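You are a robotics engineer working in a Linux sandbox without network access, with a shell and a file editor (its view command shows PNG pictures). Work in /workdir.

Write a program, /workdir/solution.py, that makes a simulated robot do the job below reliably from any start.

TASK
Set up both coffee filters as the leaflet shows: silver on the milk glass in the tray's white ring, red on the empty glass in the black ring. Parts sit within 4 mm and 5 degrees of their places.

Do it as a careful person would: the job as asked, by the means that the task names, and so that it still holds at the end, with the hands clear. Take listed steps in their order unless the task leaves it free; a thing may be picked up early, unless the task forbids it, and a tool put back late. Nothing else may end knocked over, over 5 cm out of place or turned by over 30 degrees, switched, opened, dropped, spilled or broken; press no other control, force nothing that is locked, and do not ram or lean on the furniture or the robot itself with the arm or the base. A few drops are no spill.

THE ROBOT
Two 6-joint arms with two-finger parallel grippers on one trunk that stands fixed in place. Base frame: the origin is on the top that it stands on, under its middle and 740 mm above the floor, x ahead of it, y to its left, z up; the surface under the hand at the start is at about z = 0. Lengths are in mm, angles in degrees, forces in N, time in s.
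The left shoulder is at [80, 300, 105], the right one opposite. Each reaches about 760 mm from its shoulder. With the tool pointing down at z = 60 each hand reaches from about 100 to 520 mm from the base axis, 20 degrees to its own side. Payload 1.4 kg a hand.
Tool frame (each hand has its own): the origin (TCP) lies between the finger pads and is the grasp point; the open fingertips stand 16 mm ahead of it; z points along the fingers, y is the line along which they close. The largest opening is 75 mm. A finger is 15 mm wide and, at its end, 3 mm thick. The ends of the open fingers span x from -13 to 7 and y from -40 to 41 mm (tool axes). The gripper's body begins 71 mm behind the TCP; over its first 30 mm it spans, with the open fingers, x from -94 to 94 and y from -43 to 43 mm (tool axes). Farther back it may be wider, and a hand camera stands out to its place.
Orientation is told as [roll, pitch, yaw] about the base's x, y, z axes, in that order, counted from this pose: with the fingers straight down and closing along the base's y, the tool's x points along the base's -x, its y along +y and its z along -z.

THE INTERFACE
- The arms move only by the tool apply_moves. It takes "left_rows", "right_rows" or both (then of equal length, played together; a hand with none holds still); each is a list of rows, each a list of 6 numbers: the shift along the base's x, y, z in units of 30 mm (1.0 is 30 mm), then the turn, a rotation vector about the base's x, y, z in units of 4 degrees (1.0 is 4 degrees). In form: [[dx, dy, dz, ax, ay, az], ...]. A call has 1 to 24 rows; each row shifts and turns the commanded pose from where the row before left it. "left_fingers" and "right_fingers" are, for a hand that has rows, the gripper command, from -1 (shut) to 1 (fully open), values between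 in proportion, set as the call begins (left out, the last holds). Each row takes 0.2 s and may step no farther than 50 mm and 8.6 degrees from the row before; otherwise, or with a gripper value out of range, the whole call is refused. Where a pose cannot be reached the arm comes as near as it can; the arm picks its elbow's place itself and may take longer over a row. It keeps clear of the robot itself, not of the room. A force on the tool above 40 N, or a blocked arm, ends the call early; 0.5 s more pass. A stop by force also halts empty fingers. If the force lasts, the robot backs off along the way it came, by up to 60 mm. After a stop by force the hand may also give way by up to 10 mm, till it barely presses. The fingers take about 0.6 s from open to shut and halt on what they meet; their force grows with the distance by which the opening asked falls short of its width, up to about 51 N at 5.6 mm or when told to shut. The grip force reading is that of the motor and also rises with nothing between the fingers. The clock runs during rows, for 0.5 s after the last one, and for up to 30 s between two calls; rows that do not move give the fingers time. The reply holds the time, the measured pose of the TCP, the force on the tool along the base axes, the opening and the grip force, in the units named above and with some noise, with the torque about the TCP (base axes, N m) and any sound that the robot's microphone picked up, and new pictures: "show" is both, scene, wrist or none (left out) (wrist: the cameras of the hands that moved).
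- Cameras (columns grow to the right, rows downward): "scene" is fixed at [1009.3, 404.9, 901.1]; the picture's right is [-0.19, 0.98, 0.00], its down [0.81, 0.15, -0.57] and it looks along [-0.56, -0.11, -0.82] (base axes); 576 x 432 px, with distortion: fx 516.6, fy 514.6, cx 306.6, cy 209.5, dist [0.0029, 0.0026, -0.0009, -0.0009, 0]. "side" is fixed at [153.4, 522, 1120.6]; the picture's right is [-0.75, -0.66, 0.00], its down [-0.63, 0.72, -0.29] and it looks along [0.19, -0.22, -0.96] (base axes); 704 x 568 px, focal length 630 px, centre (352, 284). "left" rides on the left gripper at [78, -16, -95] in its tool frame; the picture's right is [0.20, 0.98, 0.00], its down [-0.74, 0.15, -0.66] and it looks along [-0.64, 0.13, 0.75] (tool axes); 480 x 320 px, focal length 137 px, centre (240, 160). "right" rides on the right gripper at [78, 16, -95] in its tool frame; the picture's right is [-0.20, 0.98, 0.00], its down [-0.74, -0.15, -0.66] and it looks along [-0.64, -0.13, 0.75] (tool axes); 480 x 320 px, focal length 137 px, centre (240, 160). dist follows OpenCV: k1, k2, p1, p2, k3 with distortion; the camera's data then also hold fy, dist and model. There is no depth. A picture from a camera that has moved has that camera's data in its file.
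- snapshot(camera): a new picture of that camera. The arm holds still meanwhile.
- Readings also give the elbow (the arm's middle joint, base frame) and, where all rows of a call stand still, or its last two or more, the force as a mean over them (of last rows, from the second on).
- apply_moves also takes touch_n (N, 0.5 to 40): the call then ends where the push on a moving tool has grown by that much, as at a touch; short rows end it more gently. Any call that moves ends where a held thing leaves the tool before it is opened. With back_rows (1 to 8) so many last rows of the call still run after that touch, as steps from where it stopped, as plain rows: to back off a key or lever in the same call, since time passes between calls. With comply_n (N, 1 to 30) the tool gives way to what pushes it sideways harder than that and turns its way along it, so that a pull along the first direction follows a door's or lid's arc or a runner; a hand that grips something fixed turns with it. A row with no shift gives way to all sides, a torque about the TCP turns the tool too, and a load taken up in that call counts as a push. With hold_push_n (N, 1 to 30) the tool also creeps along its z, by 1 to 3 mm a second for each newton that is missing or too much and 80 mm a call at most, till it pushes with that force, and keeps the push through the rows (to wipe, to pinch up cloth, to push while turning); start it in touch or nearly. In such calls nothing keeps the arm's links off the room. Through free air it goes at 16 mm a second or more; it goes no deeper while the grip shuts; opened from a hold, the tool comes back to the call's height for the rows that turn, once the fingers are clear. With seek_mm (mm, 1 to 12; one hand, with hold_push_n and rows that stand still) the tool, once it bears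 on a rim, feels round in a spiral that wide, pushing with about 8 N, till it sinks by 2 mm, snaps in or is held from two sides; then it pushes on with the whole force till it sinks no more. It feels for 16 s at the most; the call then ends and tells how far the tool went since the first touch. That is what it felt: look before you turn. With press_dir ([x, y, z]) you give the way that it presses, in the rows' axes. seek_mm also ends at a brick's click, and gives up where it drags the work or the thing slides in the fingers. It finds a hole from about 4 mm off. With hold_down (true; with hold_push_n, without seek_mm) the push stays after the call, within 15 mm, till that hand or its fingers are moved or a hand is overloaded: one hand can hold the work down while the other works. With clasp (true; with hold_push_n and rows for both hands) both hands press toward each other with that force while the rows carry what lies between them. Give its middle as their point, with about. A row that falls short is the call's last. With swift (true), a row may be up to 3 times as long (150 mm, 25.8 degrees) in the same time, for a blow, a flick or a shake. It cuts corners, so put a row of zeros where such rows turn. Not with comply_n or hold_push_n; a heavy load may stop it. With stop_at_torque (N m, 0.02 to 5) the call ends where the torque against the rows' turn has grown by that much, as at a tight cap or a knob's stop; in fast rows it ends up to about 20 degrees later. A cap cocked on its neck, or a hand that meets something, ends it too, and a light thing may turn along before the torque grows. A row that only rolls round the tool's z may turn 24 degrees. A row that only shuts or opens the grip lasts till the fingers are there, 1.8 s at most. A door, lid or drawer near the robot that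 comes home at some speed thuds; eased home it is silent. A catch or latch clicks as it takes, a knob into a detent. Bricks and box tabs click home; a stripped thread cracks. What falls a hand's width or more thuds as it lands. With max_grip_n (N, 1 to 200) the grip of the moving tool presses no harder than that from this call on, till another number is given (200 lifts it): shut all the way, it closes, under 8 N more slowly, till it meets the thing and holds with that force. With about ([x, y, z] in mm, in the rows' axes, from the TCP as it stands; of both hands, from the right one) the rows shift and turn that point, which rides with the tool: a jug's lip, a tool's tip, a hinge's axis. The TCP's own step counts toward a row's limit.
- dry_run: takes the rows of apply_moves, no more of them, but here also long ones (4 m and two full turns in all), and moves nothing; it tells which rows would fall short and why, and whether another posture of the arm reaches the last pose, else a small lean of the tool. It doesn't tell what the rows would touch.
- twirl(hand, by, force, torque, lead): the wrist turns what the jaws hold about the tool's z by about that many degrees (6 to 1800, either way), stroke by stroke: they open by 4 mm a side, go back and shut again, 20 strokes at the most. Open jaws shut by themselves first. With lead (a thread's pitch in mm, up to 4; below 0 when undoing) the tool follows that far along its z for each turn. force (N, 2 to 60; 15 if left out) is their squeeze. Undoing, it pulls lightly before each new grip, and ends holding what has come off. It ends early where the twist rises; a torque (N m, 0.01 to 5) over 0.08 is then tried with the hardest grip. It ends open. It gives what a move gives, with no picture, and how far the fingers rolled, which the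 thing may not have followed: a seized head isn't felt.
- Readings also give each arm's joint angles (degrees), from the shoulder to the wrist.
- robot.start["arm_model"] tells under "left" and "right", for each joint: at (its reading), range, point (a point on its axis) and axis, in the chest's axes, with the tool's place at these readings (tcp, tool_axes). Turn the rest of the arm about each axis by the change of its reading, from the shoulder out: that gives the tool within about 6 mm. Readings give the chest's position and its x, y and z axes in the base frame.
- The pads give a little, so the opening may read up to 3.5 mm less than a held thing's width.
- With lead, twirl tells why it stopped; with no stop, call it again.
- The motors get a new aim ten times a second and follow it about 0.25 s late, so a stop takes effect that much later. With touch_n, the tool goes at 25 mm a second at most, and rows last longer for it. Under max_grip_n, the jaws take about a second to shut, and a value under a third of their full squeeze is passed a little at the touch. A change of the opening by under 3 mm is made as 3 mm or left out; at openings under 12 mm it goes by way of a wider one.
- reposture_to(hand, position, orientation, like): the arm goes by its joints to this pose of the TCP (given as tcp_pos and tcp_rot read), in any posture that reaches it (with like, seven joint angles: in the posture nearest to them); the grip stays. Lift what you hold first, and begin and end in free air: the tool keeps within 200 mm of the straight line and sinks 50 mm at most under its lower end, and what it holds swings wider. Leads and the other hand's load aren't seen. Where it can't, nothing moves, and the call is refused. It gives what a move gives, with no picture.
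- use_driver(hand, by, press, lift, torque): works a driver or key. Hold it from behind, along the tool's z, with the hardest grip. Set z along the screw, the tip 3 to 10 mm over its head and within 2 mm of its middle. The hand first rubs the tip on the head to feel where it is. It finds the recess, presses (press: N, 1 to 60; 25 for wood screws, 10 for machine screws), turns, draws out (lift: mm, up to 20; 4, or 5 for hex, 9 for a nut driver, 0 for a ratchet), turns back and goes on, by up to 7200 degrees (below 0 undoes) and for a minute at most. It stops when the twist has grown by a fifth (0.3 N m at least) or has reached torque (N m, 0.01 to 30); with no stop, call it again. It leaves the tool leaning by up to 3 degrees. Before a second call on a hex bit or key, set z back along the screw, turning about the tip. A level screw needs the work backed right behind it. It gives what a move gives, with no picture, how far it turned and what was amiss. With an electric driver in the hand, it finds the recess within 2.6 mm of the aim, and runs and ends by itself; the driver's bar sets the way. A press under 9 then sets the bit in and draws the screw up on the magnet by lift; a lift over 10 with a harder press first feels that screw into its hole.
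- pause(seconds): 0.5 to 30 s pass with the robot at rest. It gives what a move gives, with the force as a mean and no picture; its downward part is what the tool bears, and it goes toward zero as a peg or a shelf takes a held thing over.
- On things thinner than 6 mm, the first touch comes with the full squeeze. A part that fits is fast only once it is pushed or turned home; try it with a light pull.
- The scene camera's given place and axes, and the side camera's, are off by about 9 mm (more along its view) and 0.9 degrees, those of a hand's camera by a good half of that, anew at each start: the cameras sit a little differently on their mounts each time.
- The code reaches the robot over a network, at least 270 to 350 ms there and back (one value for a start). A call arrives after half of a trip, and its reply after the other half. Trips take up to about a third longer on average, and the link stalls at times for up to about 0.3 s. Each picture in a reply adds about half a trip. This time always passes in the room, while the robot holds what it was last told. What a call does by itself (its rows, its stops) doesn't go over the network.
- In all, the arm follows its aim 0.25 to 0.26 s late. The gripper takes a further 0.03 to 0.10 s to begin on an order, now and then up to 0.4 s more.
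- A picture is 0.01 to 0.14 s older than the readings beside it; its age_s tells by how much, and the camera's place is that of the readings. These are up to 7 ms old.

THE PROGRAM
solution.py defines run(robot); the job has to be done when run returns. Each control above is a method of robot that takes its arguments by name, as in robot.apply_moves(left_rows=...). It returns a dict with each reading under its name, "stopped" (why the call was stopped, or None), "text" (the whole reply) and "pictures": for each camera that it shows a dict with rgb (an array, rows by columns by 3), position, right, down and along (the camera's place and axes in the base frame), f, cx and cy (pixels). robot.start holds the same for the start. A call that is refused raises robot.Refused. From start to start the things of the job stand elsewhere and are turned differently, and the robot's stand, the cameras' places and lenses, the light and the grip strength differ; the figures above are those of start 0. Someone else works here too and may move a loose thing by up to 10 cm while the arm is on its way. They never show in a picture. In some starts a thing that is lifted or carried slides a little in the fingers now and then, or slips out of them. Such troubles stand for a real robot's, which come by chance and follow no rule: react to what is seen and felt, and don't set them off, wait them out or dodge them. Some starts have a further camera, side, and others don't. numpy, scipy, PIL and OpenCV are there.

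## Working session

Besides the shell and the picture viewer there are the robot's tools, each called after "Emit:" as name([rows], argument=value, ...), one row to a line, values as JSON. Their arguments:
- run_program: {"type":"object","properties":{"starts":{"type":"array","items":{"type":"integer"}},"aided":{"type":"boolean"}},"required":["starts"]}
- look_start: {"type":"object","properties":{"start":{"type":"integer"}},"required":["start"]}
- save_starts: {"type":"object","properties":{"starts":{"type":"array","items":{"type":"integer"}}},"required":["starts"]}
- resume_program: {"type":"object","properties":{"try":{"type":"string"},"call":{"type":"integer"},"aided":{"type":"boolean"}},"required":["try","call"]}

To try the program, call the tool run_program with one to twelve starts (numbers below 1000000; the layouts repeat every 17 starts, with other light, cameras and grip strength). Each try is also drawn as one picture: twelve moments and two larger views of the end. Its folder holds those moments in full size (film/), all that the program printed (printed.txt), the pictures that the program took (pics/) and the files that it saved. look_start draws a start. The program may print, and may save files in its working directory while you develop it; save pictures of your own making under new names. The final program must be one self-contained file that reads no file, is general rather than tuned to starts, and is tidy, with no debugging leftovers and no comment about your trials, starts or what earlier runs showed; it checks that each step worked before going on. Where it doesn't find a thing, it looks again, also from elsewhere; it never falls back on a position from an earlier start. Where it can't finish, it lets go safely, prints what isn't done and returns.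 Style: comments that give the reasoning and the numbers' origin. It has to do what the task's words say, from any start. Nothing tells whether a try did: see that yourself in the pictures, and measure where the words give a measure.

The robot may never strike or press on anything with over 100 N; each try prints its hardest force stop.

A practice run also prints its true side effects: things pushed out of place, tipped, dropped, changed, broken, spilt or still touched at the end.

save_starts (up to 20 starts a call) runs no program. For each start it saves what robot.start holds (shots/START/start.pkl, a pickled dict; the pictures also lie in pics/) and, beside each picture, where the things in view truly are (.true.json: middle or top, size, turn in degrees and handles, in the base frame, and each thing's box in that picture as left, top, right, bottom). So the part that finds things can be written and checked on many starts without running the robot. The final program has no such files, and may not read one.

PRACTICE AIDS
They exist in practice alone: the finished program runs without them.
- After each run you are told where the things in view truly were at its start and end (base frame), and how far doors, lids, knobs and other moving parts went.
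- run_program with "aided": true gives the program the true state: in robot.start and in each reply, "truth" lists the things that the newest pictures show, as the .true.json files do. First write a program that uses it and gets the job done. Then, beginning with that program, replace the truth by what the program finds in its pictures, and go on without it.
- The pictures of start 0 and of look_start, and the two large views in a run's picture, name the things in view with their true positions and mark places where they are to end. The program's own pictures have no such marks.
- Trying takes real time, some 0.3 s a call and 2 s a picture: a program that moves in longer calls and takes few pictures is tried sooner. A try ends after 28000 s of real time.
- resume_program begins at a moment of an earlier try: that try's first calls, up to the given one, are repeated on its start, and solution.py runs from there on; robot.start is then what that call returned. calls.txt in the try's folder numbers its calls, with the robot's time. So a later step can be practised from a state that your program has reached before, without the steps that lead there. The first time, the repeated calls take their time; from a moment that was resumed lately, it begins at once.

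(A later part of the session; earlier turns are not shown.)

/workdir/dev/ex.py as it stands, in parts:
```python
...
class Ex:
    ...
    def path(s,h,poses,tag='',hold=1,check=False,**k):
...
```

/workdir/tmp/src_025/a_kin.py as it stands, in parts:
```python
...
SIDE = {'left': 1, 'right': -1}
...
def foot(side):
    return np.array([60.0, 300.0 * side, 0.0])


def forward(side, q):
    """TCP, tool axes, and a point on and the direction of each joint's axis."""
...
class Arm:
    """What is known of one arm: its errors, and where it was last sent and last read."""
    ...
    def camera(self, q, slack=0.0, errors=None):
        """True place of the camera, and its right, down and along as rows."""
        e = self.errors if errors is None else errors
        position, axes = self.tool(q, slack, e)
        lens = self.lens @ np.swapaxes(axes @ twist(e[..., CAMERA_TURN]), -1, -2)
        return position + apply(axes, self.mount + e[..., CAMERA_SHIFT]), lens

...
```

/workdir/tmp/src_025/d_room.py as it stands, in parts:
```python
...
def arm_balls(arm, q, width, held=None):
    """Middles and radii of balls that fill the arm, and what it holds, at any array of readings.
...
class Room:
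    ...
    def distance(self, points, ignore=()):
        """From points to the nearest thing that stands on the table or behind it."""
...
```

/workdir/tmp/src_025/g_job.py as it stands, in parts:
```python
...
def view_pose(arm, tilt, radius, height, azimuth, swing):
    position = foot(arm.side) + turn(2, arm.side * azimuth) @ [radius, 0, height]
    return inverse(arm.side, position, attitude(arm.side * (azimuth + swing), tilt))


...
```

Emit:
run_program(starts=[1015,1016,1017,1018,1019,1020])

```text
start 1015: the program ran to its end; ended at 1450 s after 492 calls; force stops 0; side effects: none; picture: runs/026_start1015/film.png
truly, at the start (base frame, mm): coffee tray middle [401.0, -258.0, 10.0], turned -78.0 degrees; milk glass middle [441.0, -593.0, 41.0], turned 146.0 degrees; silver filter saucer middle [104.0, -106.0, 9.0], turned -39.0 degrees; silver filter chamber middle [423.0, 133.0, 26.0], turned -34.0 degrees; silver filter tamper middle [241.0, -688.0, 19.0], turned -95.0 degrees; silver filter lid middle [197.0, -237.0, 16.0], turned 94.0 degrees; empty glass middle [347.0, -58.0, 41.0], turned 87.0 degrees; red filter saucer middle [240.0, -429.0, 9.0], turned -9.0 degrees; red filter chamber middle [180.0, -556.0, 26.0], turned 168.0 degrees; red filter tamper middle [496.0, 13.0, 19.0], turned -1.0 degrees; red filter lid middle [339.0, -565.0, 16.0], turned -19.0 degrees
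truly, at the end (base frame, mm): coffee tray middle [401.0, -258.0, 10.0], turned -78.0 degrees; milk glass middle [387.0, -198.0, 50.0], turned -161.0 degrees; silver filter saucer middle [386.0, -197.0, 93.0], turned -84.0 degrees; silver filter chamber middle [386.0, -197.0, 119.0], turned -65.0 degrees; silver filter tamper middle [385.0, -196.0, 128.0], turned -12.0 degrees; silver filter lid middle [386.0, -197.0, 154.0], turned 128.0 degrees; empty glass middle [414.0, -319.0, 50.0], turned 26.0 degrees; red filter saucer middle [414.0, -319.0, 93.0], turned 10.0 degrees; red filter chamber middle [415.0, -318.0, 119.0], turned -134.0 degrees; red filter tamper middle [413.0, -318.0, 128.0], turned -89.0 degrees; red filter lid middle [416.0, -318.0, 154.0], turned 20.0 degrees
Both filters are set up.

start 1016: the program ran to its end; ended at 1473 s after 513 calls; force stops 0; side effects: none; picture: runs/026_start1016/film.png
truly, at the start (base frame, mm): coffee tray middle [315.0, -126.0, 10.0], turned -91.0 degrees; milk glass middle [411.0, -331.0, 41.0], turned -94.0 degrees; silver filter saucer middle [389.0, 124.0, 9.0], turned 150.0 degrees; silver filter chamber middle [378.0, 371.0, 26.0], turned 177.0 degrees; silver filter tamper middle [225.0, -561.0, 19.0], turned 150.0 degrees; silver filter lid middle [169.0, 122.0, 16.0], turned -104.0 degrees; empty glass middle [85.0, -75.0, 41.0], turned 89.0 degrees; red filter saucer middle [453.0, -238.0, 9.0], turned -92.0 degrees; red filter chamber middle [349.0, -456.0, 26.0], turned -140.0 degrees; red filter tamper middle [435.0, -32.0, 19.0], turned 15.0 degrees; red filter lid middle [185.0, -420.0, 16.0], turned -32.0 degrees; leaflet middle [630.0, -227.0, 133.0], turned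 -93.0 degrees
truly, at the end (base frame, mm): coffee tray middle [315.0, -126.0, 10.0], turned -91.0 degrees; milk glass middle [316.0, -64.0, 50.0], turned -45.0 degrees; silver filter saucer middle [316.0, -63.0, 93.0], turned 122.0 degrees; silver filter chamber middle [315.0, -63.0, 119.0], turned 119.0 degrees; silver filter tamper middle [316.0, -63.0, 128.0], turned -112.0 degrees; silver filter lid middle [314.0, -62.0, 154.0], turned -137.0 degrees; empty glass middle [313.0, -187.0, 50.0], turned -32.0 degrees; red filter saucer middle [313.0, -187.0, 93.0], turned -87.0 degrees; red filter chamber middle [313.0, -188.0, 119.0], turned -96.0 degrees; red filter tamper middle [311.0, -187.0, 128.0], turned -32.0 degrees; red filter lid middle [313.0, -188.0, 154.0], turned 80.0 degrees
Both filters are set up.

start 1017: the program ran to its end; ended at 1386 s after 471 calls; force stops 0; side effects: none; picture: runs/026_start1017/film.png
truly, at the start (base frame, mm): coffee tray middle [304.0, 87.0, 10.0], turned -90.0 degrees; milk glass middle [375.0, -260.0, 41.0], turned -119.0 degrees; silver filter saucer middle [459.0, 332.0, 9.0], turned 165.0 degrees; silver filter chamber middle [300.0, 294.0, 26.0], turned 15.0 degrees; silver filter tamper middle [141.0, 50.0, 19.0], turned 108.0 degrees; silver filter lid middle [133.0, 149.0, 16.0], turned 105.0 degrees; empty glass middle [444.0, 214.0, 41.0], turned -121.0 degrees; red filter saucer middle [271.0, -148.0, 9.0], turned -84.0 degrees; red filter chamber middle [159.0, -227.0, 26.0], turned -73.0 degrees; red filter tamper middle [210.0, 342.0, 19.0], turned 177.0 degrees; red filter lid middle [481.0, -317.0, 16.0], turned 90.0 degrees; leaflet middle [628.0, -8.0, 133.0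], turned -83.0 degrees
truly, at the end (base frame, mm): coffee tray middle [304.0, 87.0, 10.0], turned -90.0 degrees; milk glass middle [304.0, 148.0, 50.0], turned -65.0 degrees; silver filter saucer middle [303.0, 148.0, 93.0], turned 140.0 degrees; silver filter chamber middle [304.0, 149.0, 119.0], turned -14.0 degrees; silver filter tamper middle [302.0, 148.0, 128.0], turned 147.0 degrees; silver filter lid middle [304.0, 149.0, 154.0], turned 94.0 degrees; empty glass middle [303.0, 25.0, 50.0], turned -166.0 degrees; red filter saucer middle [302.0, 25.0, 93.0], turned -68.0 degrees; red filter chamber middle [303.0, 25.0, 119.0], turned -72.0 degrees; red filter tamper middle [302.0, 25.0, 128.0], turned 78.0 degrees; red filter lid middle [302.0, 24.0, 154.0], turned 135.0 degrees
Setback: the arm could not reach its aim.
Both filters are set up.

start 1018: the program ran to its end; ended at 1185 s after 411 calls; force stops 0; side effects: none; picture: runs/026_start1018/film.png
truly, at the start (base frame, mm): coffee tray middle [365.0, -348.0, 10.0], turned -141.0 degrees; milk glass middle [566.0, -376.0, 41.0], turned -29.0 degrees; silver filter saucer middle [2.0, -149.0, 9.0], turned -123.0 degrees; silver filter chamber middle [339.0, -156.0, 26.0], turned -72.0 degrees; silver filter tamper middle [585.0, -624.0, 19.0], turned 93.0 degrees; silver filter lid middle [132.0, 33.0, 16.0], turned -129.0 degrees; empty glass middle [226.0, -178.0, 41.0], turned -26.0 degrees; red filter saucer middle [469.0, -476.0, 9.0], turned -71.0 degrees; red filter chamber middle [258.0, -524.0, 26.0], turned -131.0 degrees; red filter tamper middle [165.0, -302.0, 19.0], turned 79.0 degrees; red filter lid middle [647.0, -486.0, 16.0], turned -65.0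 degrees; leaflet middle [487.0, -41.0, 133.0], turned -44.0 degrees
truly, at the end (base frame, mm): coffee tray middle [365.0, -348.0, 10.0], turned -141.0 degrees; milk glass middle [414.0, -310.0, 50.0], turned -21.0 degrees; silver filter saucer middle [413.0, -310.0, 93.0], turned 76.0 degrees; silver filter chamber middle [414.0, -309.0, 119.0], turned -101.0 degrees; silver filter tamper middle [415.0, -309.0, 128.0], turned 133.0 degrees; silver filter lid middle [413.0, -309.0, 154.0], turned 151.0 degrees; empty glass middle [317.0, -387.0, 50.0], turned -71.0 degrees; red filter saucer middle [317.0, -386.0, 93.0], turned -66.0 degrees; red filter chamber middle [317.0, -387.0, 119.0], turned -121.0 degrees; red filter tamper middle [317.0, -388.0, 128.0], turned 105.0 degrees; red filter lid middle [316.0, -386.0, 154.0], turned -76.0 degrees; leaflet middle [487.0, -41.0, 133.0], turned -44.0 degrees
Both filters are set up.

start 1019: the program ran to its end; ended at 1209 s after 413 calls; force stops 0; side effects: none; picture: runs/026_start1019/film.png
truly, at the start (base frame, mm): coffee tray middle [303.0, 142.0, 10.0], turned -89.0 degrees; milk glass middle [433.0, 131.0, 41.0], turned 159.0 degrees; silver filter saucer middle [214.0, 334.0, 9.0], turned 3.0 degrees; silver filter chamber middle [418.0, 573.0, 26.0], turned 24.0 degrees; silver filter tamper middle [255.0, -81.0, 19.0], turned 136.0 degrees; silver filter lid middle [164.0, 114.0, 16.0], turned -176.0 degrees; empty glass middle [369.0, 324.0, 41.0], turned -14.0 degrees; red filter saucer middle [136.0, -82.0, 9.0], turned 93.0 degrees; red filter chamber middle [390.0, -356.0, 26.0], turned 152.0 degrees; red filter tamper middle [431.0, 461.0, 19.0], turned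 54.0 degrees; red filter lid middle [410.0, -110.0, 16.0], turned 12.0 degrees; leaflet middle [616.0, 148.0, 133.0], turned -95.0 degrees
truly, at the end (base frame, mm): coffee tray middle [303.0, 142.0, 10.0], turned -89.0 degrees; milk glass middle [302.0, 204.0, 50.0], turned 162.0 degrees; silver filter saucer middle [302.0, 204.0, 93.0], turned -61.0 degrees; silver filter chamber middle [301.0, 204.0, 119.0], turned -44.0 degrees; silver filter tamper middle [301.0, 203.0, 128.0], turned -174.0 degrees; silver filter lid middle [301.0, 204.0, 154.0], turned -107.0 degrees; empty glass middle [304.0, 80.0, 50.0], turned -70.0 degrees; red filter saucer middle [304.0, 79.0, 93.0], turned 140.0 degrees; red filter chamber middle [304.0, 78.0, 119.0], turned -151.0 degrees; red filter tamper middle [304.0, 79.0, 128.0], turned -15.0 degrees; red filter lid middle [303.0, 79.0, 154.0], turned 9.0 degrees
Both filters are set up.

start 1020: the program ran to its end; ended at 1451 s after 508 calls; force stops 0; side effects: none; picture: runs/026_start1020/film.png
truly, at the start (base frame, mm): coffee tray middle [333.0, 409.0, 10.0], turned -166.0 degrees; milk glass middle [381.0, 131.0, 41.0], turned -18.0 degrees; silver filter saucer middle [597.0, 241.0, 9.0], turned 48.0 degrees; silver filter chamber middle [450.0, 263.0, 26.0], turned 176.0 degrees; silver filter tamper middle [235.0, -14.0, 19.0], turned -128.0 degrees; silver filter lid middle [636.0, 494.0, 16.0], turned 109.0 degrees; empty glass middle [637.0, 346.0, 41.0], turned 51.0 degrees; red filter saucer middle [152.0, 100.0, 9.0], turned -60.0 degrees; red filter chamber middle [291.0, 75.0, 26.0], turned 126.0 degrees; red filter tamper middle [722.0, 392.0, 19.0], turned 172.0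 degrees; red filter lid middle [401.0, 27.0, 16.0], turned -125.0 degrees; leaflet middle [603.0, 7.0, 133.0], turned -132.0 degrees
truly, at the end (base frame, mm): coffee tray middle [333.0, 409.0, 10.0], turned -166.0 degrees; milk glass middle [394.0, 424.0, 50.0], turned 36.0 degrees; silver filter saucer middle [393.0, 425.0, 93.0], turned 64.0 degrees; silver filter chamber middle [393.0, 426.0, 119.0], turned -159.0 degrees; silver filter tamper middle [394.0, 425.0, 128.0], turned -26.0 degrees; silver filter lid middle [393.0, 426.0, 154.0], turned 91.0 degrees; empty glass middle [272.0, 394.0, 50.0], turned 41.0 degrees; red filter saucer middle [272.0, 395.0, 93.0], turned 26.0 degrees; red filter chamber middle [271.0, 395.0, 119.0], turned -167.0 degrees; red filter tamper middle [270.0, 395.0, 128.0], turned -133.0 degrees; red filter lid middle [271.0, 395.0, 154.0], turned -63.0 degrees
Setback: the milk glass is not where it was.
Both filters are set up.
```

```bash
cd /workdir; cat dev/check.py; ls runs/026_start1017 | head; grep -n -i -E "reach|reposture" runs/026_start1017/calls.txt | head; cat runs/026_start1017/printed.txt; head -5 runs/026_start1017/calls.txt
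```

```text
"""python3 dev/check.py < text of run_program's reply lines : offsets from the ring axes"""
import sys,re,numpy as np
Z=dict(glass=50,saucer=93,chamber=119,tamper=128,lid=154)
for l in sys.stdin:
    if 'coffee tray' not in l:continue
    T={n.strip():(np.array(p.split(','),float),float(a)) for n,p,a in re.findall(r'([a-z ]+) middle \[(.*?)\], turned (\S+)',l)}
    c,a=T.pop('coffee tray');u=np.array([np.cos(np.radians(a)),np.sin(np.radians(a))]);T.pop('leaflet',0)
    o={n:(np.linalg.norm(p[:2]-c[:2]-u*(-62 if n[:4] in('milk','silv') else 62)),p[2]-Z[n.split()[-1]]) for n,(p,_) in T.items()}
    print(len(o),'max off %.1f'%max(v[0] for v in o.values()),'max dz',max(abs(v[1]) for v in o.values()))
calls.txt
film
film.png
pics
printed.txt
solution.py
237:237 778.7 s reposture_to
Setback: the arm could not reach its aim.
Both filters are set up.
1 1.3 s apply_moves
2 4.8 s apply_moves
3 7.7 s apply_moves
4 9.1 s apply_moves
5 12.6 s apply_moves
```

View /workdir/runs/026_start1020/film.png

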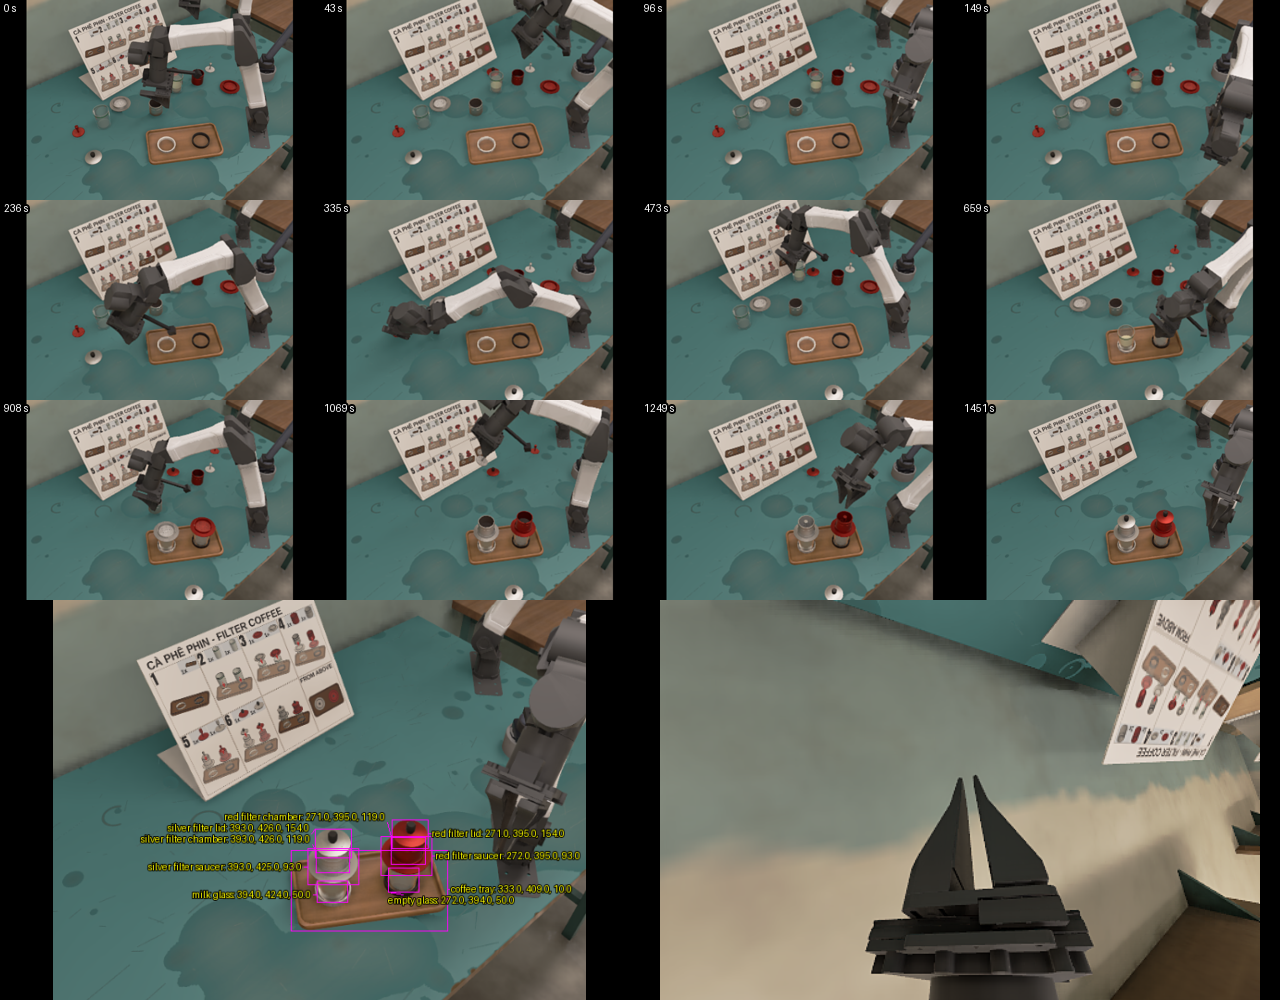

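```bash
cd /workdir && python3 dev/check.py <<'E'
coffee tray middle [401.0, -258.0, 10.0], turned -78.0 degrees; milk glass middle [387.0, -198.0, 50.0], turned -161.0 degrees; silver filter saucer middle [386.0, -197.0, 93.0], turned -84.0 degrees; silver filter chamber middle [386.0, -197.0, 119.0], turned -65.0 degrees; silver filter tamper middle [385.0, -196.0, 128.0], turned -12.0 degrees; silver filter lid middle [386.0, -197.0, 154.0], turned 128.0 degrees; empty glass middle [414.0, -319.0, 50.0], turned 26.0 degrees; red filter saucer middle [414.0, -319.0, 93.0], turned 10.0 degrees; red filter chamber middle [415.0, -318.0, 119.0], turned -134.0 degrees; red filter tamper middle [413.0, -318.0, 128.0], turned -89.0 degrees; red filter lid middle [416.0, -318.0, 154.0], turned 20.0 degrees
coffee tray middle [315.0, -126.0, 10.0], turned -91.0 degrees; milk glass middle [316.0, -64.0, 50.0], turned -45.0 degrees; silver filter saucer middle [316.0, -63.0, 93.0], turned 122.0 degrees; silver filter chamber middle [315.0, -63.0, 119.0], turned 119.0 degrees; silver filter tamper middle [316.0, -63.0, 128.0], turned -112.0 degrees; silver filter lid middle [314.0, -62.0, 154.0], turned -137.0 degrees; empty glass middle [313.0, -187.0, 50.0], turned -32.0 degrees; red filter saucer middle [313.0, -187.0, 93.0], turned -87.0 degrees; red filter chamber middle [313.0, -188.0, 119.0], turned -96.0 degrees; red filter tamper middle [311.0, -187.0, 128.0], turned -32.0 degrees; red filter lid middle [313.0, -188.0, 154.0], turned 80.0 degrees
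coffee tray middle [304.0, 87.0, 10.0], turned -90.0 degrees; milk glass middle [304.0, 148.0, 50.0], turned -65.0 degrees; silver filter saucer middle [303.0, 148.0, 93.0], turned 140.0 degrees; silver filter chamber middle [304.0, 149.0, 119.0], turned -14.0 degrees; silver filter tamper middle [302.0, 148.0, 128.0], turned 147.0 degrees; silver filter lid middle [304.0, 149.0, 154.0], turned 94.0 degrees; empty glass middle [303.0, 25.0, 50.0], turned -166.0 degrees; red filter saucer middle [302.0, 25.0, 93.0], turned -68.0 degrees; red filter chamber middle [303.0, 25.0, 119.0], turned -72.0 degrees; red filter tamper middle [302.0, 25.0, 128.0], turned 78.0 degrees; red filter lid middle [302.0, 24.0, 154.0], turned 135.0 degrees
coffee tray middle [365.0, -348.0, 10.0], turned -141.0 degrees; milk glass middle [414.0, -310.0, 50.0], turned -21.0 degrees; silver filter saucer middle [413.0, -310.0, 93.0], turned 76.0 degrees; silver filter chamber middle [414.0, -309.0, 119.0], turned -101.0 degrees; silver filter tamper middle [415.0, -309.0, 128.0], turned 133.0 degrees; silver filter lid middle [413.0, -309.0, 154.0], turned 151.0 degrees; empty glass middle [317.0, -387.0, 50.0], turned -71.0 degrees; red filter saucer middle [317.0, -386.0, 93.0], turned -66.0 degrees; red filter chamber middle [317.0, -387.0, 119.0], turned -121.0 degrees; red filter tamper middle [317.0, -388.0, 128.0], turned 105.0 degrees; red filter lid middle [316.0, -386.0, 154.0], turned -76.0 degrees
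coffee tray middle [303.0, 142.0, 10.0], turned -89.0 degrees; milk glass middle [302.0, 204.0, 50.0], turned 162.0 degrees; silver filter saucer middle [302.0, 204.0, 93.0], turned -61.0 degrees; silver filter chamber middle [301.0, 204.0, 119.0], turned -44.0 degrees; silver filter tamper middle [301.0, 203.0, 128.0], turned -174.0 degrees; silver filter lid middle [301.0, 204.0, 154.0], turned -107.0 degrees; empty glass middle [304.0, 80.0, 50.0], turned -70.0 degrees; red filter saucer middle [304.0, 79.0, 93.0], turned 140.0 degrees; red filter chamber middle [304.0, 78.0, 119.0], turned -151.0 degrees; red filter tamper middle [304.0, 79.0, 128.0], turned -15.0 degrees; red filter lid middle [303.0, 79.0, 154.0], turned 9.0 degrees
coffee tray middle [333.0, 409.0, 10.0], turned -166.0 degrees; milk glass middle [394.0, 424.0, 50.0], turned 36.0 degrees; silver filter saucer middle [393.0, 425.0, 93.0], turned 64.0 degrees; silver filter chamber middle [393.0, 426.0, 119.0], turned -159.0 degrees; silver filter tamper middle [394.0, 425.0, 128.0], turned -26.0 degrees; silver filter lid middle [393.0, 426.0, 154.0], turned 91.0 degrees; empty glass middle [272.0, 394.0, 50.0], turned 41.0 degrees; red filter saucer middle [272.0, 395.0, 93.0], turned 26.0 degrees; red filter chamber middle [271.0, 395.0, 119.0], turned -167.0 degrees; red filter tamper middle [270.0, 395.0, 128.0], turned -133.0 degrees; red filter lid middle [271.0, 395.0, 154.0], turned -63.0 degrees
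E
sed -n 225,245p runs/026_start1017/calls.txt; ls runs/026_start1017/pics | wc -l; ls runs/026_start1017/pics | sed -n 1,12p; cat dev/pics.py; ls runs/026_start1020/film; cat "$(ls runs/026_start1017/pics/*.json | sed -n 40p)"
```

```text
10 max off 3.4 max dz 0.0
10 max off 3.1 max dz 0.0
10 max off 2.2 max dz 0.0
10 max off 1.8 max dz 0.0
10 max off 2.0 max dz 0.0
10 max off 3.0 max dz 0.0
225 740.3 s apply_moves
226 743.0 s apply_moves
227 745.5 s apply_moves
228 749.6 s apply_moves
229 753.0 s apply_moves
230 758.3 s apply_moves
231 763.1 s apply_moves
232 767.7 s apply_moves
233 771.5 s apply_moves
234 773.6 s apply_moves
235 775.6 s apply_moves
236 777.7 s apply_moves
237 778.7 s reposture_to
238 780.4 s apply_moves
239 783.8 s apply_moves
240 787.7 s apply_moves
241 792.0 s apply_moves
242 796.1 s apply_moves
243 800.6 s apply_moves
244 805.5 s apply_moves
245 810.5 s apply_moves
322
000_left.json
000_left.png
000_right.json
000_right.png
000_scene.json
000_scene.png
000_side.json
000_side.png
009_left.json
009_left.png
010_left.json
010_left.png
"""python3 dev/pics.py RUN n n n ... : sheet of the program's pictures (turned upright)"""
import sys,glob,cv2,json,numpy as np
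d=sorted(glob.glob(f'/workdir/runs/{sys.argv[1]}*'))[0];ims=[]
for n in sys.argv[2:]:
    f=glob.glob(f'{d}/pics/{int(n):03d}_*.png')[0];im=cv2.imread(f)[::-1,::-1].copy();j=json.load(open(f[:-4]+'.json'))
    cv2.putText(im,f'{n} {np.round(j["position"])}',(4,14),0,.5,(255,0,255),1,cv2.LINE_AA);ims.append(im)
ims+=[0*ims[0]]*(-len(ims)%3);cv2.imwrite('/workdir/tmp/m.png',np.vstack([np.hstack(ims[i:i+3]) for i in range(0,len(ims),3)]))
00_0s.png
01_43s.png
02_96s.png
03_149s.png
04_236s.png
05_335s.png
06_473s.png
07_659s.png
08_908s.png
09_1069s.png
10_1249s.png
11_1451s.png
{"position": [324.5, 273.1, 146.5], "right": [0.9702, 0.0575, -0.2357], "down": [0.2426, -0.2326, 0.9419], "along": [-0.0006, -0.9708, -0.2396], "f": 137.2, "cx": 240.0, "cy": 160.0, "age_s": 0.12}
```

```bash
cd /workdir && ls runs/026_start1017/pics | grep png | tr '\n' ' '; echo; ls runs/026_start1020/pics | grep png | tr '\n' ' '; awk '$2>400 && $2<540' runs/026_start1020/calls.txt | tr '\n' ';'
cat > solution.py <<'E'
def run(robot):
    print(robot.start['text'][:1800])
E
```

```text
000_left.png 000_right.png 000_scene.png 000_side.png 009_left.png 010_left.png 014_left.png 015_left.png 017_left.png 018_left.png 020_right.png 021_right.png 025_right.png 026_right.png 028_right.png 029_right.png 039_left.png 040_left.png 042_left.png 043_left.png 045_left.png 046_left.png 048_left.png 049_left.png 051_left.png 054_left.png 055_left.png 060_right.png 062_right.png 063_right.png 065_right.png 066_right.png 067_right.png 069_right.png 070_right.png 071_right.png 074_right.png 075_right.png 080_left.png 085_left.png 087_left.png 089_left.png 096_right.png 098_right.png 101_right.png 103_right.png 105_right.png 108_right.png 125_left.png 127_left.png 129_left.png 133_left.png 134_left.png 136_left.png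 139_left.png 142_left.png 147_left.png 149_left.png 153_left.png 155_left.png 157_left.png 159_left.png 172_left.png 175_left.png 179_left.png 182_left.png 187_left.png 189_left.png 192_left.png 194_left.png 197_left.png 201_left.png 207_left.png 209_left.png 212_left.png 215_left.png 218_left.png 220_left.png 223_left.png 225_left.png 227_left.png 230_left.png 236_left.png 238_left.png 241_left.png 244_left.png 247_left.png 250_left.png 253_left.png 255_left.png 257_left.png 260_left.png 267_left.png 270_left.png 272_left.png 273_left.png 279_right.png 293_left.png 296_left.png 299_left.png 301_left.png 303_left.png 313_left.png 324_left.png 326_left.png 327_left.png 329_left.png 333_left.png 336_left.png 339_left.png 341_left.png 342_left.png 347_left.png 353_left.png 355_left.png 357_left.png 360_left.png 363_left.png 365_left.png 367_left.png 369_left.png 371_left.png 374_left.png 395_left.png 397_left.png 398_left.png 400_left.png 405_left.png 407_left.png 410_left.png 412_left.png 415_left.png 419_left.png 440_left.png 441_left.png 443_left.png 444_left.png 446_left.png 448_left.png 451_left.png 453_left.png 456_left.png 460_left.png 466_left.png 468_left.png 470_left.png 472_left.png 479_right.png 481_right.png 486_right.png 488_right.png 491_right.png 497_right.png 508_left.png 511_left.png 513_left.png 516_left.png 517_left.png 519_left.png 520_left.png 522_left.png 
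000_left.png 000_right.png 000_scene.png 000_side.png 009_left.png 010_left.png 014_left.png 015_left.png 017_left.png 018_left.png 020_right.png 021_right.png 025_right.png 026_right.png 028_right.png 029_right.png 037_left.png 039_left.png 040_left.png 042_left.png 043_left.png 045_left.png 046_left.png 048_left.png 049_left.png 052_left.png 054_left.png 057_right.png 059_right.png 060_right.png 062_right.png 067_left.png 068_left.png 071_left.png 074_left.png 079_left.png 081_left.png 086_left.png 088_left.png 091_left.png 092_left.png 099_left.png 100_left.png 101_left.png 104_left.png 110_left.png 112_left.png 127_left.png 129_left.png 137_left.png 138_left.png 143_left.png 145_left.png 148_left.png 151_left.png 156_left.png 158_left.png 159_left.png 160_left.png 163_left.png 166_left.png 169_left.png 171_left.png 173_left.png 176_left.png 180_left.png 191_left.png 193_left.png 197_left.png 200_left.png 201_left.png 202_left.png 205_left.png 209_left.png 214_left.png 216_left.png 225_left.png 227_left.png 231_left.png 238_left.png 255_left.png 258_left.png 260_left.png 264_left.png 268_left.png 270_left.png 278_left.png 280_left.png 282_left.png 286_left.png 294_left.png 297_left.png 299_left.png 302_left.png 305_left.png 308_left.png 311_left.png 313_left.png 316_left.png 319_left.png 327_left.png 330_left.png 332_left.png 334_left.png 337_left.png 339_left.png 341_left.png 344_left.png 346_left.png 348_left.png 355_left.png 357_left.png 359_left.png 360_left.png 364_left.png 366_left.png 368_left.png 370_left.png 372_left.png 373_left.png 375_left.png 383_left.png 386_left.png 388_left.png 391_left.png 394_left.png 396_left.png 398_left.png 400_left.png 403_left.png 409_left.png 429_left.png 431_left.png 435_left.png 437_left.png 442_left.png 444_left.png 447_left.png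 449_left.png 453_left.png 462_left.png 487_left.png 491_left.png 492_left.png 494_left.png 497_left.png 499_left.png 502_left.png 504_left.png 506_left.png 510_left.png 518_left.png 520_left.png 521_left.png 524_left.png 527_left.png 529_left.png 534_left.png 536_left.png 540_left.png 542_left.png 550_left.png 552_left.png 554_left.png 556_left.png 557_left.png 558_left.png 559_left.png 560_left.png 113 401.3 s apply_moves;114 406.0 s apply_moves;115 410.3 s apply_moves;116 415.2 s apply_moves;117 419.4 s apply_moves;118 423.2 s apply_moves;119 428.8 s apply_moves;120 432.6 s apply_moves;121 435.0 s apply_moves;122 436.9 s apply_moves;123 439.5 s apply_moves;124 440.5 s apply_moves;125 443.4 s apply_moves;126 447.7 s apply_moves;127 453.1 s apply_moves;128 458.0 s apply_moves;129 465.4 s apply_moves;130 467.7 s apply_moves;131 469.8 s apply_moves;132 472.9 s apply_moves;133 474.0 s apply_moves;134 476.7 s apply_moves;135 478.6 s apply_moves;136 480.9 s apply_moves;137 483.4 s apply_moves;138 486.9 s apply_moves;139 491.9 s apply_moves;140 494.6 s apply_moves;141 497.2 s apply_moves;142 498.7 s apply_moves;143 499.8 s apply_moves;144 501.5 s apply_moves;145 503.6 s apply_moves;146 505.3 s apply_moves;147 506.8 s apply_moves;148 508.3 s apply_moves;149 509.9 s apply_moves;150 511.9 s apply_moves;151 513.9 s apply_moves;152 516.0 s apply_moves;153 518.4 s apply_moves;154 519.5 s apply_moves;155 522.7 s apply_moves;156 526.8 s apply_moves;157 530.8 s apply_moves;158 534.9 s apply_moves;159 539.0 s apply_moves;
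```

Emit:
resume_program(try="026_start1017", call=236, aided=true)

```text
start 1017: the program ran to its end; ended at 777 s after 0 calls; force stops 0; side effects: none; picture: runs/027_start1017/film.png
truly, at the start (base frame, mm): coffee tray middle [304.0, 87.0, 10.0], turned -90.0 degrees; milk glass middle [375.0, -260.0, 41.0], turned -119.0 degrees; silver filter saucer middle [459.0, 332.0, 9.0], turned 165.0 degrees; silver filter chamber middle [300.0, 294.0, 26.0], turned 15.0 degrees; silver filter tamper middle [141.0, 50.0, 19.0], turned 108.0 degrees; silver filter lid middle [133.0, 149.0, 16.0], turned 105.0 degrees; empty glass middle [444.0, 214.0, 41.0], turned -121.0 degrees; red filter saucer middle [271.0, -148.0, 9.0], turned -84.0 degrees; red filter chamber middle [159.0, -227.0, 26.0], turned -73.0 degrees; red filter tamper middle [210.0, 342.0, 19.0], turned 177.0 degrees; red filter lid middle [481.0, -317.0, 16.0], turned 90.0 degrees; leaflet middle [628.0, -8.0, 133.0], turned -83.0 degrees
truly, at the end (base frame, mm): coffee tray middle [304.0, 87.0, 10.0], turned -90.0 degrees; milk glass middle [304.0, 148.0, 50.0], turned -65.0 degrees; silver filter saucer middle [303.0, 148.0, 93.0], turned 140.0 degrees; silver filter chamber middle [303.0, 149.0, 119.0], turned -14.0 degrees; silver filter tamper middle [141.0, 50.0, 19.0], turned 108.0 degrees; silver filter lid middle [133.0, 149.0, 16.0], turned 105.0 degrees; empty glass middle [303.0, 25.0, 50.0], turned -166.0 degrees; red filter saucer middle [303.0, 25.0, 93.0], turned -69.0 degrees; red filter chamber middle [159.0, -227.0, 26.0], turned -73.0 degrees; red filter tamper middle [210.0, 342.0, 19.0], turned 177.0 degrees; red filter lid middle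 [481.0, -317.0, 16.0], turned 90.0 degrees
time_s: 777.3
left_tcp_pos: [184.8, 516.5, 290.6]
left_tcp_rot: [-0.1, -39.8, 59.9]
left_contact_force: [1.1, -0.6, 0.3]
left_wrist_torque: [-0.05, 0.0, 0.03]
left_width: 7.8
left_finger_force: 0.1
left_joint angles: [-60.2, -20.4, 0.0, 87.4, 73.2, 89.7, -0.2]
left_elbow: [24.0, 237.0, 351.9]
right_tcp_pos: [161.2, -219.8, 71.3]
right_tcp_rot: [9.8, -19.1, -12.7]
right_contact_force: [0.9, 0.3, 1.9]
right_wrist_torque: [0.03, 0.02, 0.03]
right_width: 72.2
right_finger_force: 0.1
right_joint angles: [33.6, -48.1, 0.0, 145.4, 62.3, 96.6, 43.4]
right_elbow: [-87.1, -398.0, 281.1]
right hand out of reach, approached as far as the arm can: row 4 (row 4: the arm would meet the robot's body; short by 6.0 mm and 3.0 degrees)
right joints allow a turn about the tool's z of: [0.0, -20.0]
chest position: [-0.0, -0.0, 105.1]
chest axes: [[1.0, 0.0, 0.0], [0.0, 1.0, 0.0], [0.0, 0.0, 1.0]]
```

```bash
cd /workdir && cp tmp/safe_025.py solution.py; ls runs | tail -3
```

```text
026_start1019
026_start1020
027_start1017
```

```bash
cd /workdir && python3 dev/pics.py 026_start1020 143 145 148 151 156 158 159 160 163; python3 - <<'E'
import sys;sys.path.insert(0,'/workdir/dev')
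import lib
from lib import *
arms=[Arm(h) for h in SIDE];room=Room()
for a in arms:room.parking[a]=view_pose(a,40,250,290,60,0)
a=arms[1];a.errors=a.errors*0
q=np.array([33.6,-48.1,145.4,62.3,96.6,43.4])
m,r=arm_balls(a,q,72);g=room.distance(m)-r
for i in np.argsort(g)[:6]:print(i,len(r),m[i],r[i],g[i],m[i]-foot(-1))
print(a.camera(q)[0],a.camera(q)[0]-foot(-1))
print(forward(-1,q)[2])
E
```

```text
36 42 [  -5.18 -343.3   193.15] 45.0 0.20521817663221498 [-65.18 -43.3  193.15]
15 42 [ 141.02 -273.    109.52] 15.0 8.40397403155174 [ 81.02  27.   109.52]
26 42 [ 140.03 -255.1   138.91] 19.0 12.69888584958516 [ 80.03  44.9  138.91]
14 42 [ 148.84 -266.69   88.43] 13.0 19.88121238294913 [88.84 33.31 88.43]
31 42 [  54.77 -195.74  138.57] 16.0 27.69129145011199 [ -5.23 104.26 138.57]
13 42 [ 153.79 -259.78   72.75] 9.0 31.049365067337476 [93.79 40.22 72.75]
[  58.33 -197.07  136.88] [ -1.67 102.93 136.88]
[[  60.   -300.      0.  ]
 [  76.66 -288.93  105.  ]
 [ -87.01 -397.67  281.31]
 [ 121.75 -258.97  309.69]
 [ 143.24 -244.7   240.33]
 [ 143.24 -244.7   240.33]]
```

View /workdir/tmp/m.png

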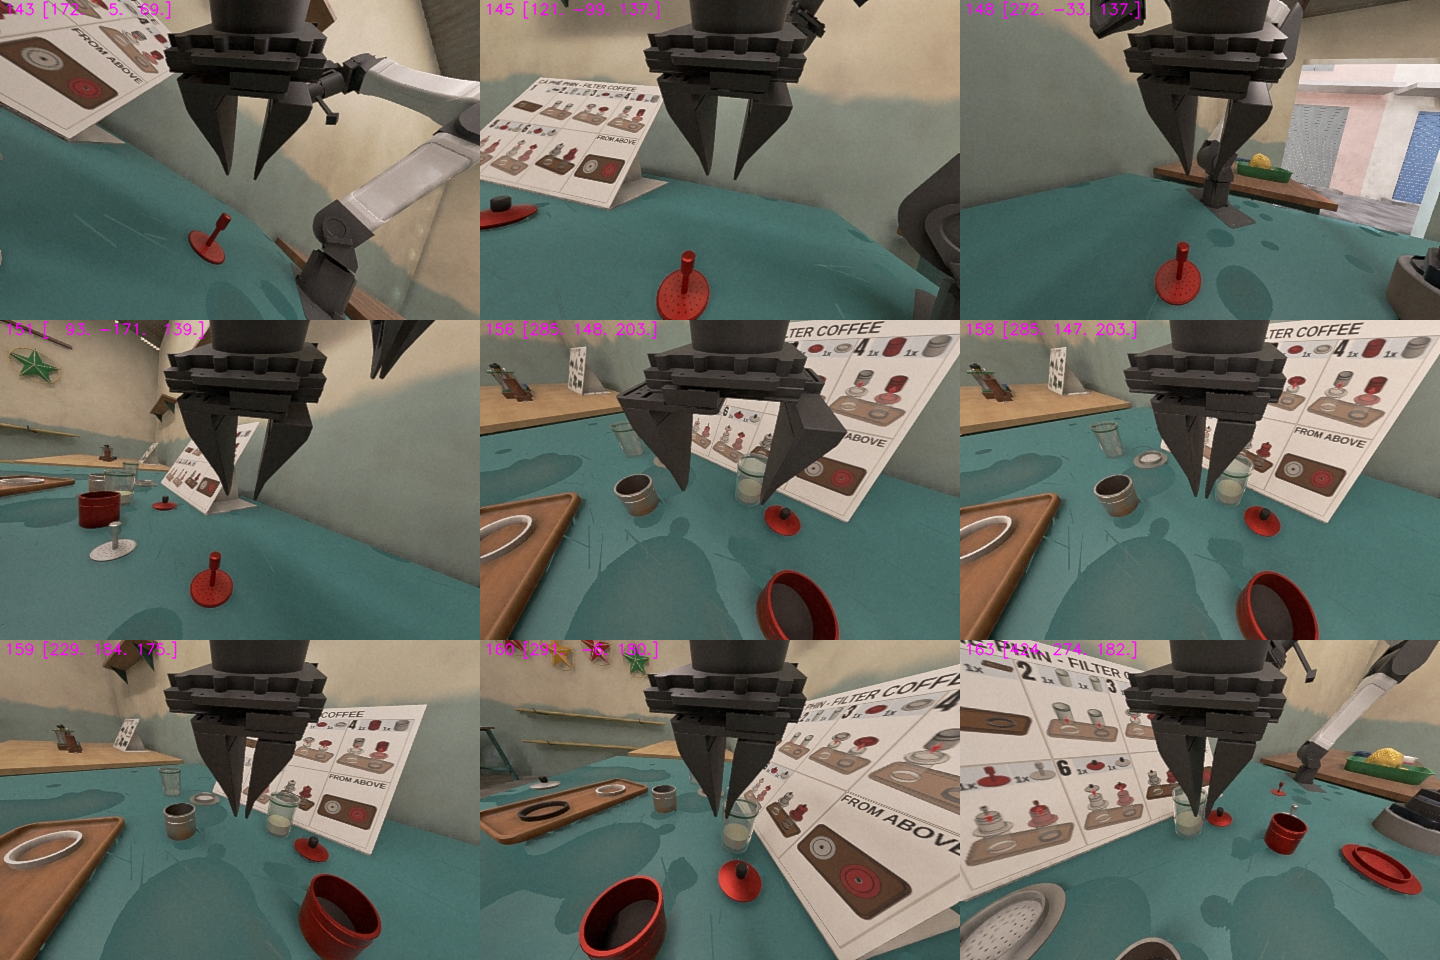

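```bash
cd /workdir && cmp solution.py tmp/safe_025.py && echo same
```

```text
same
```

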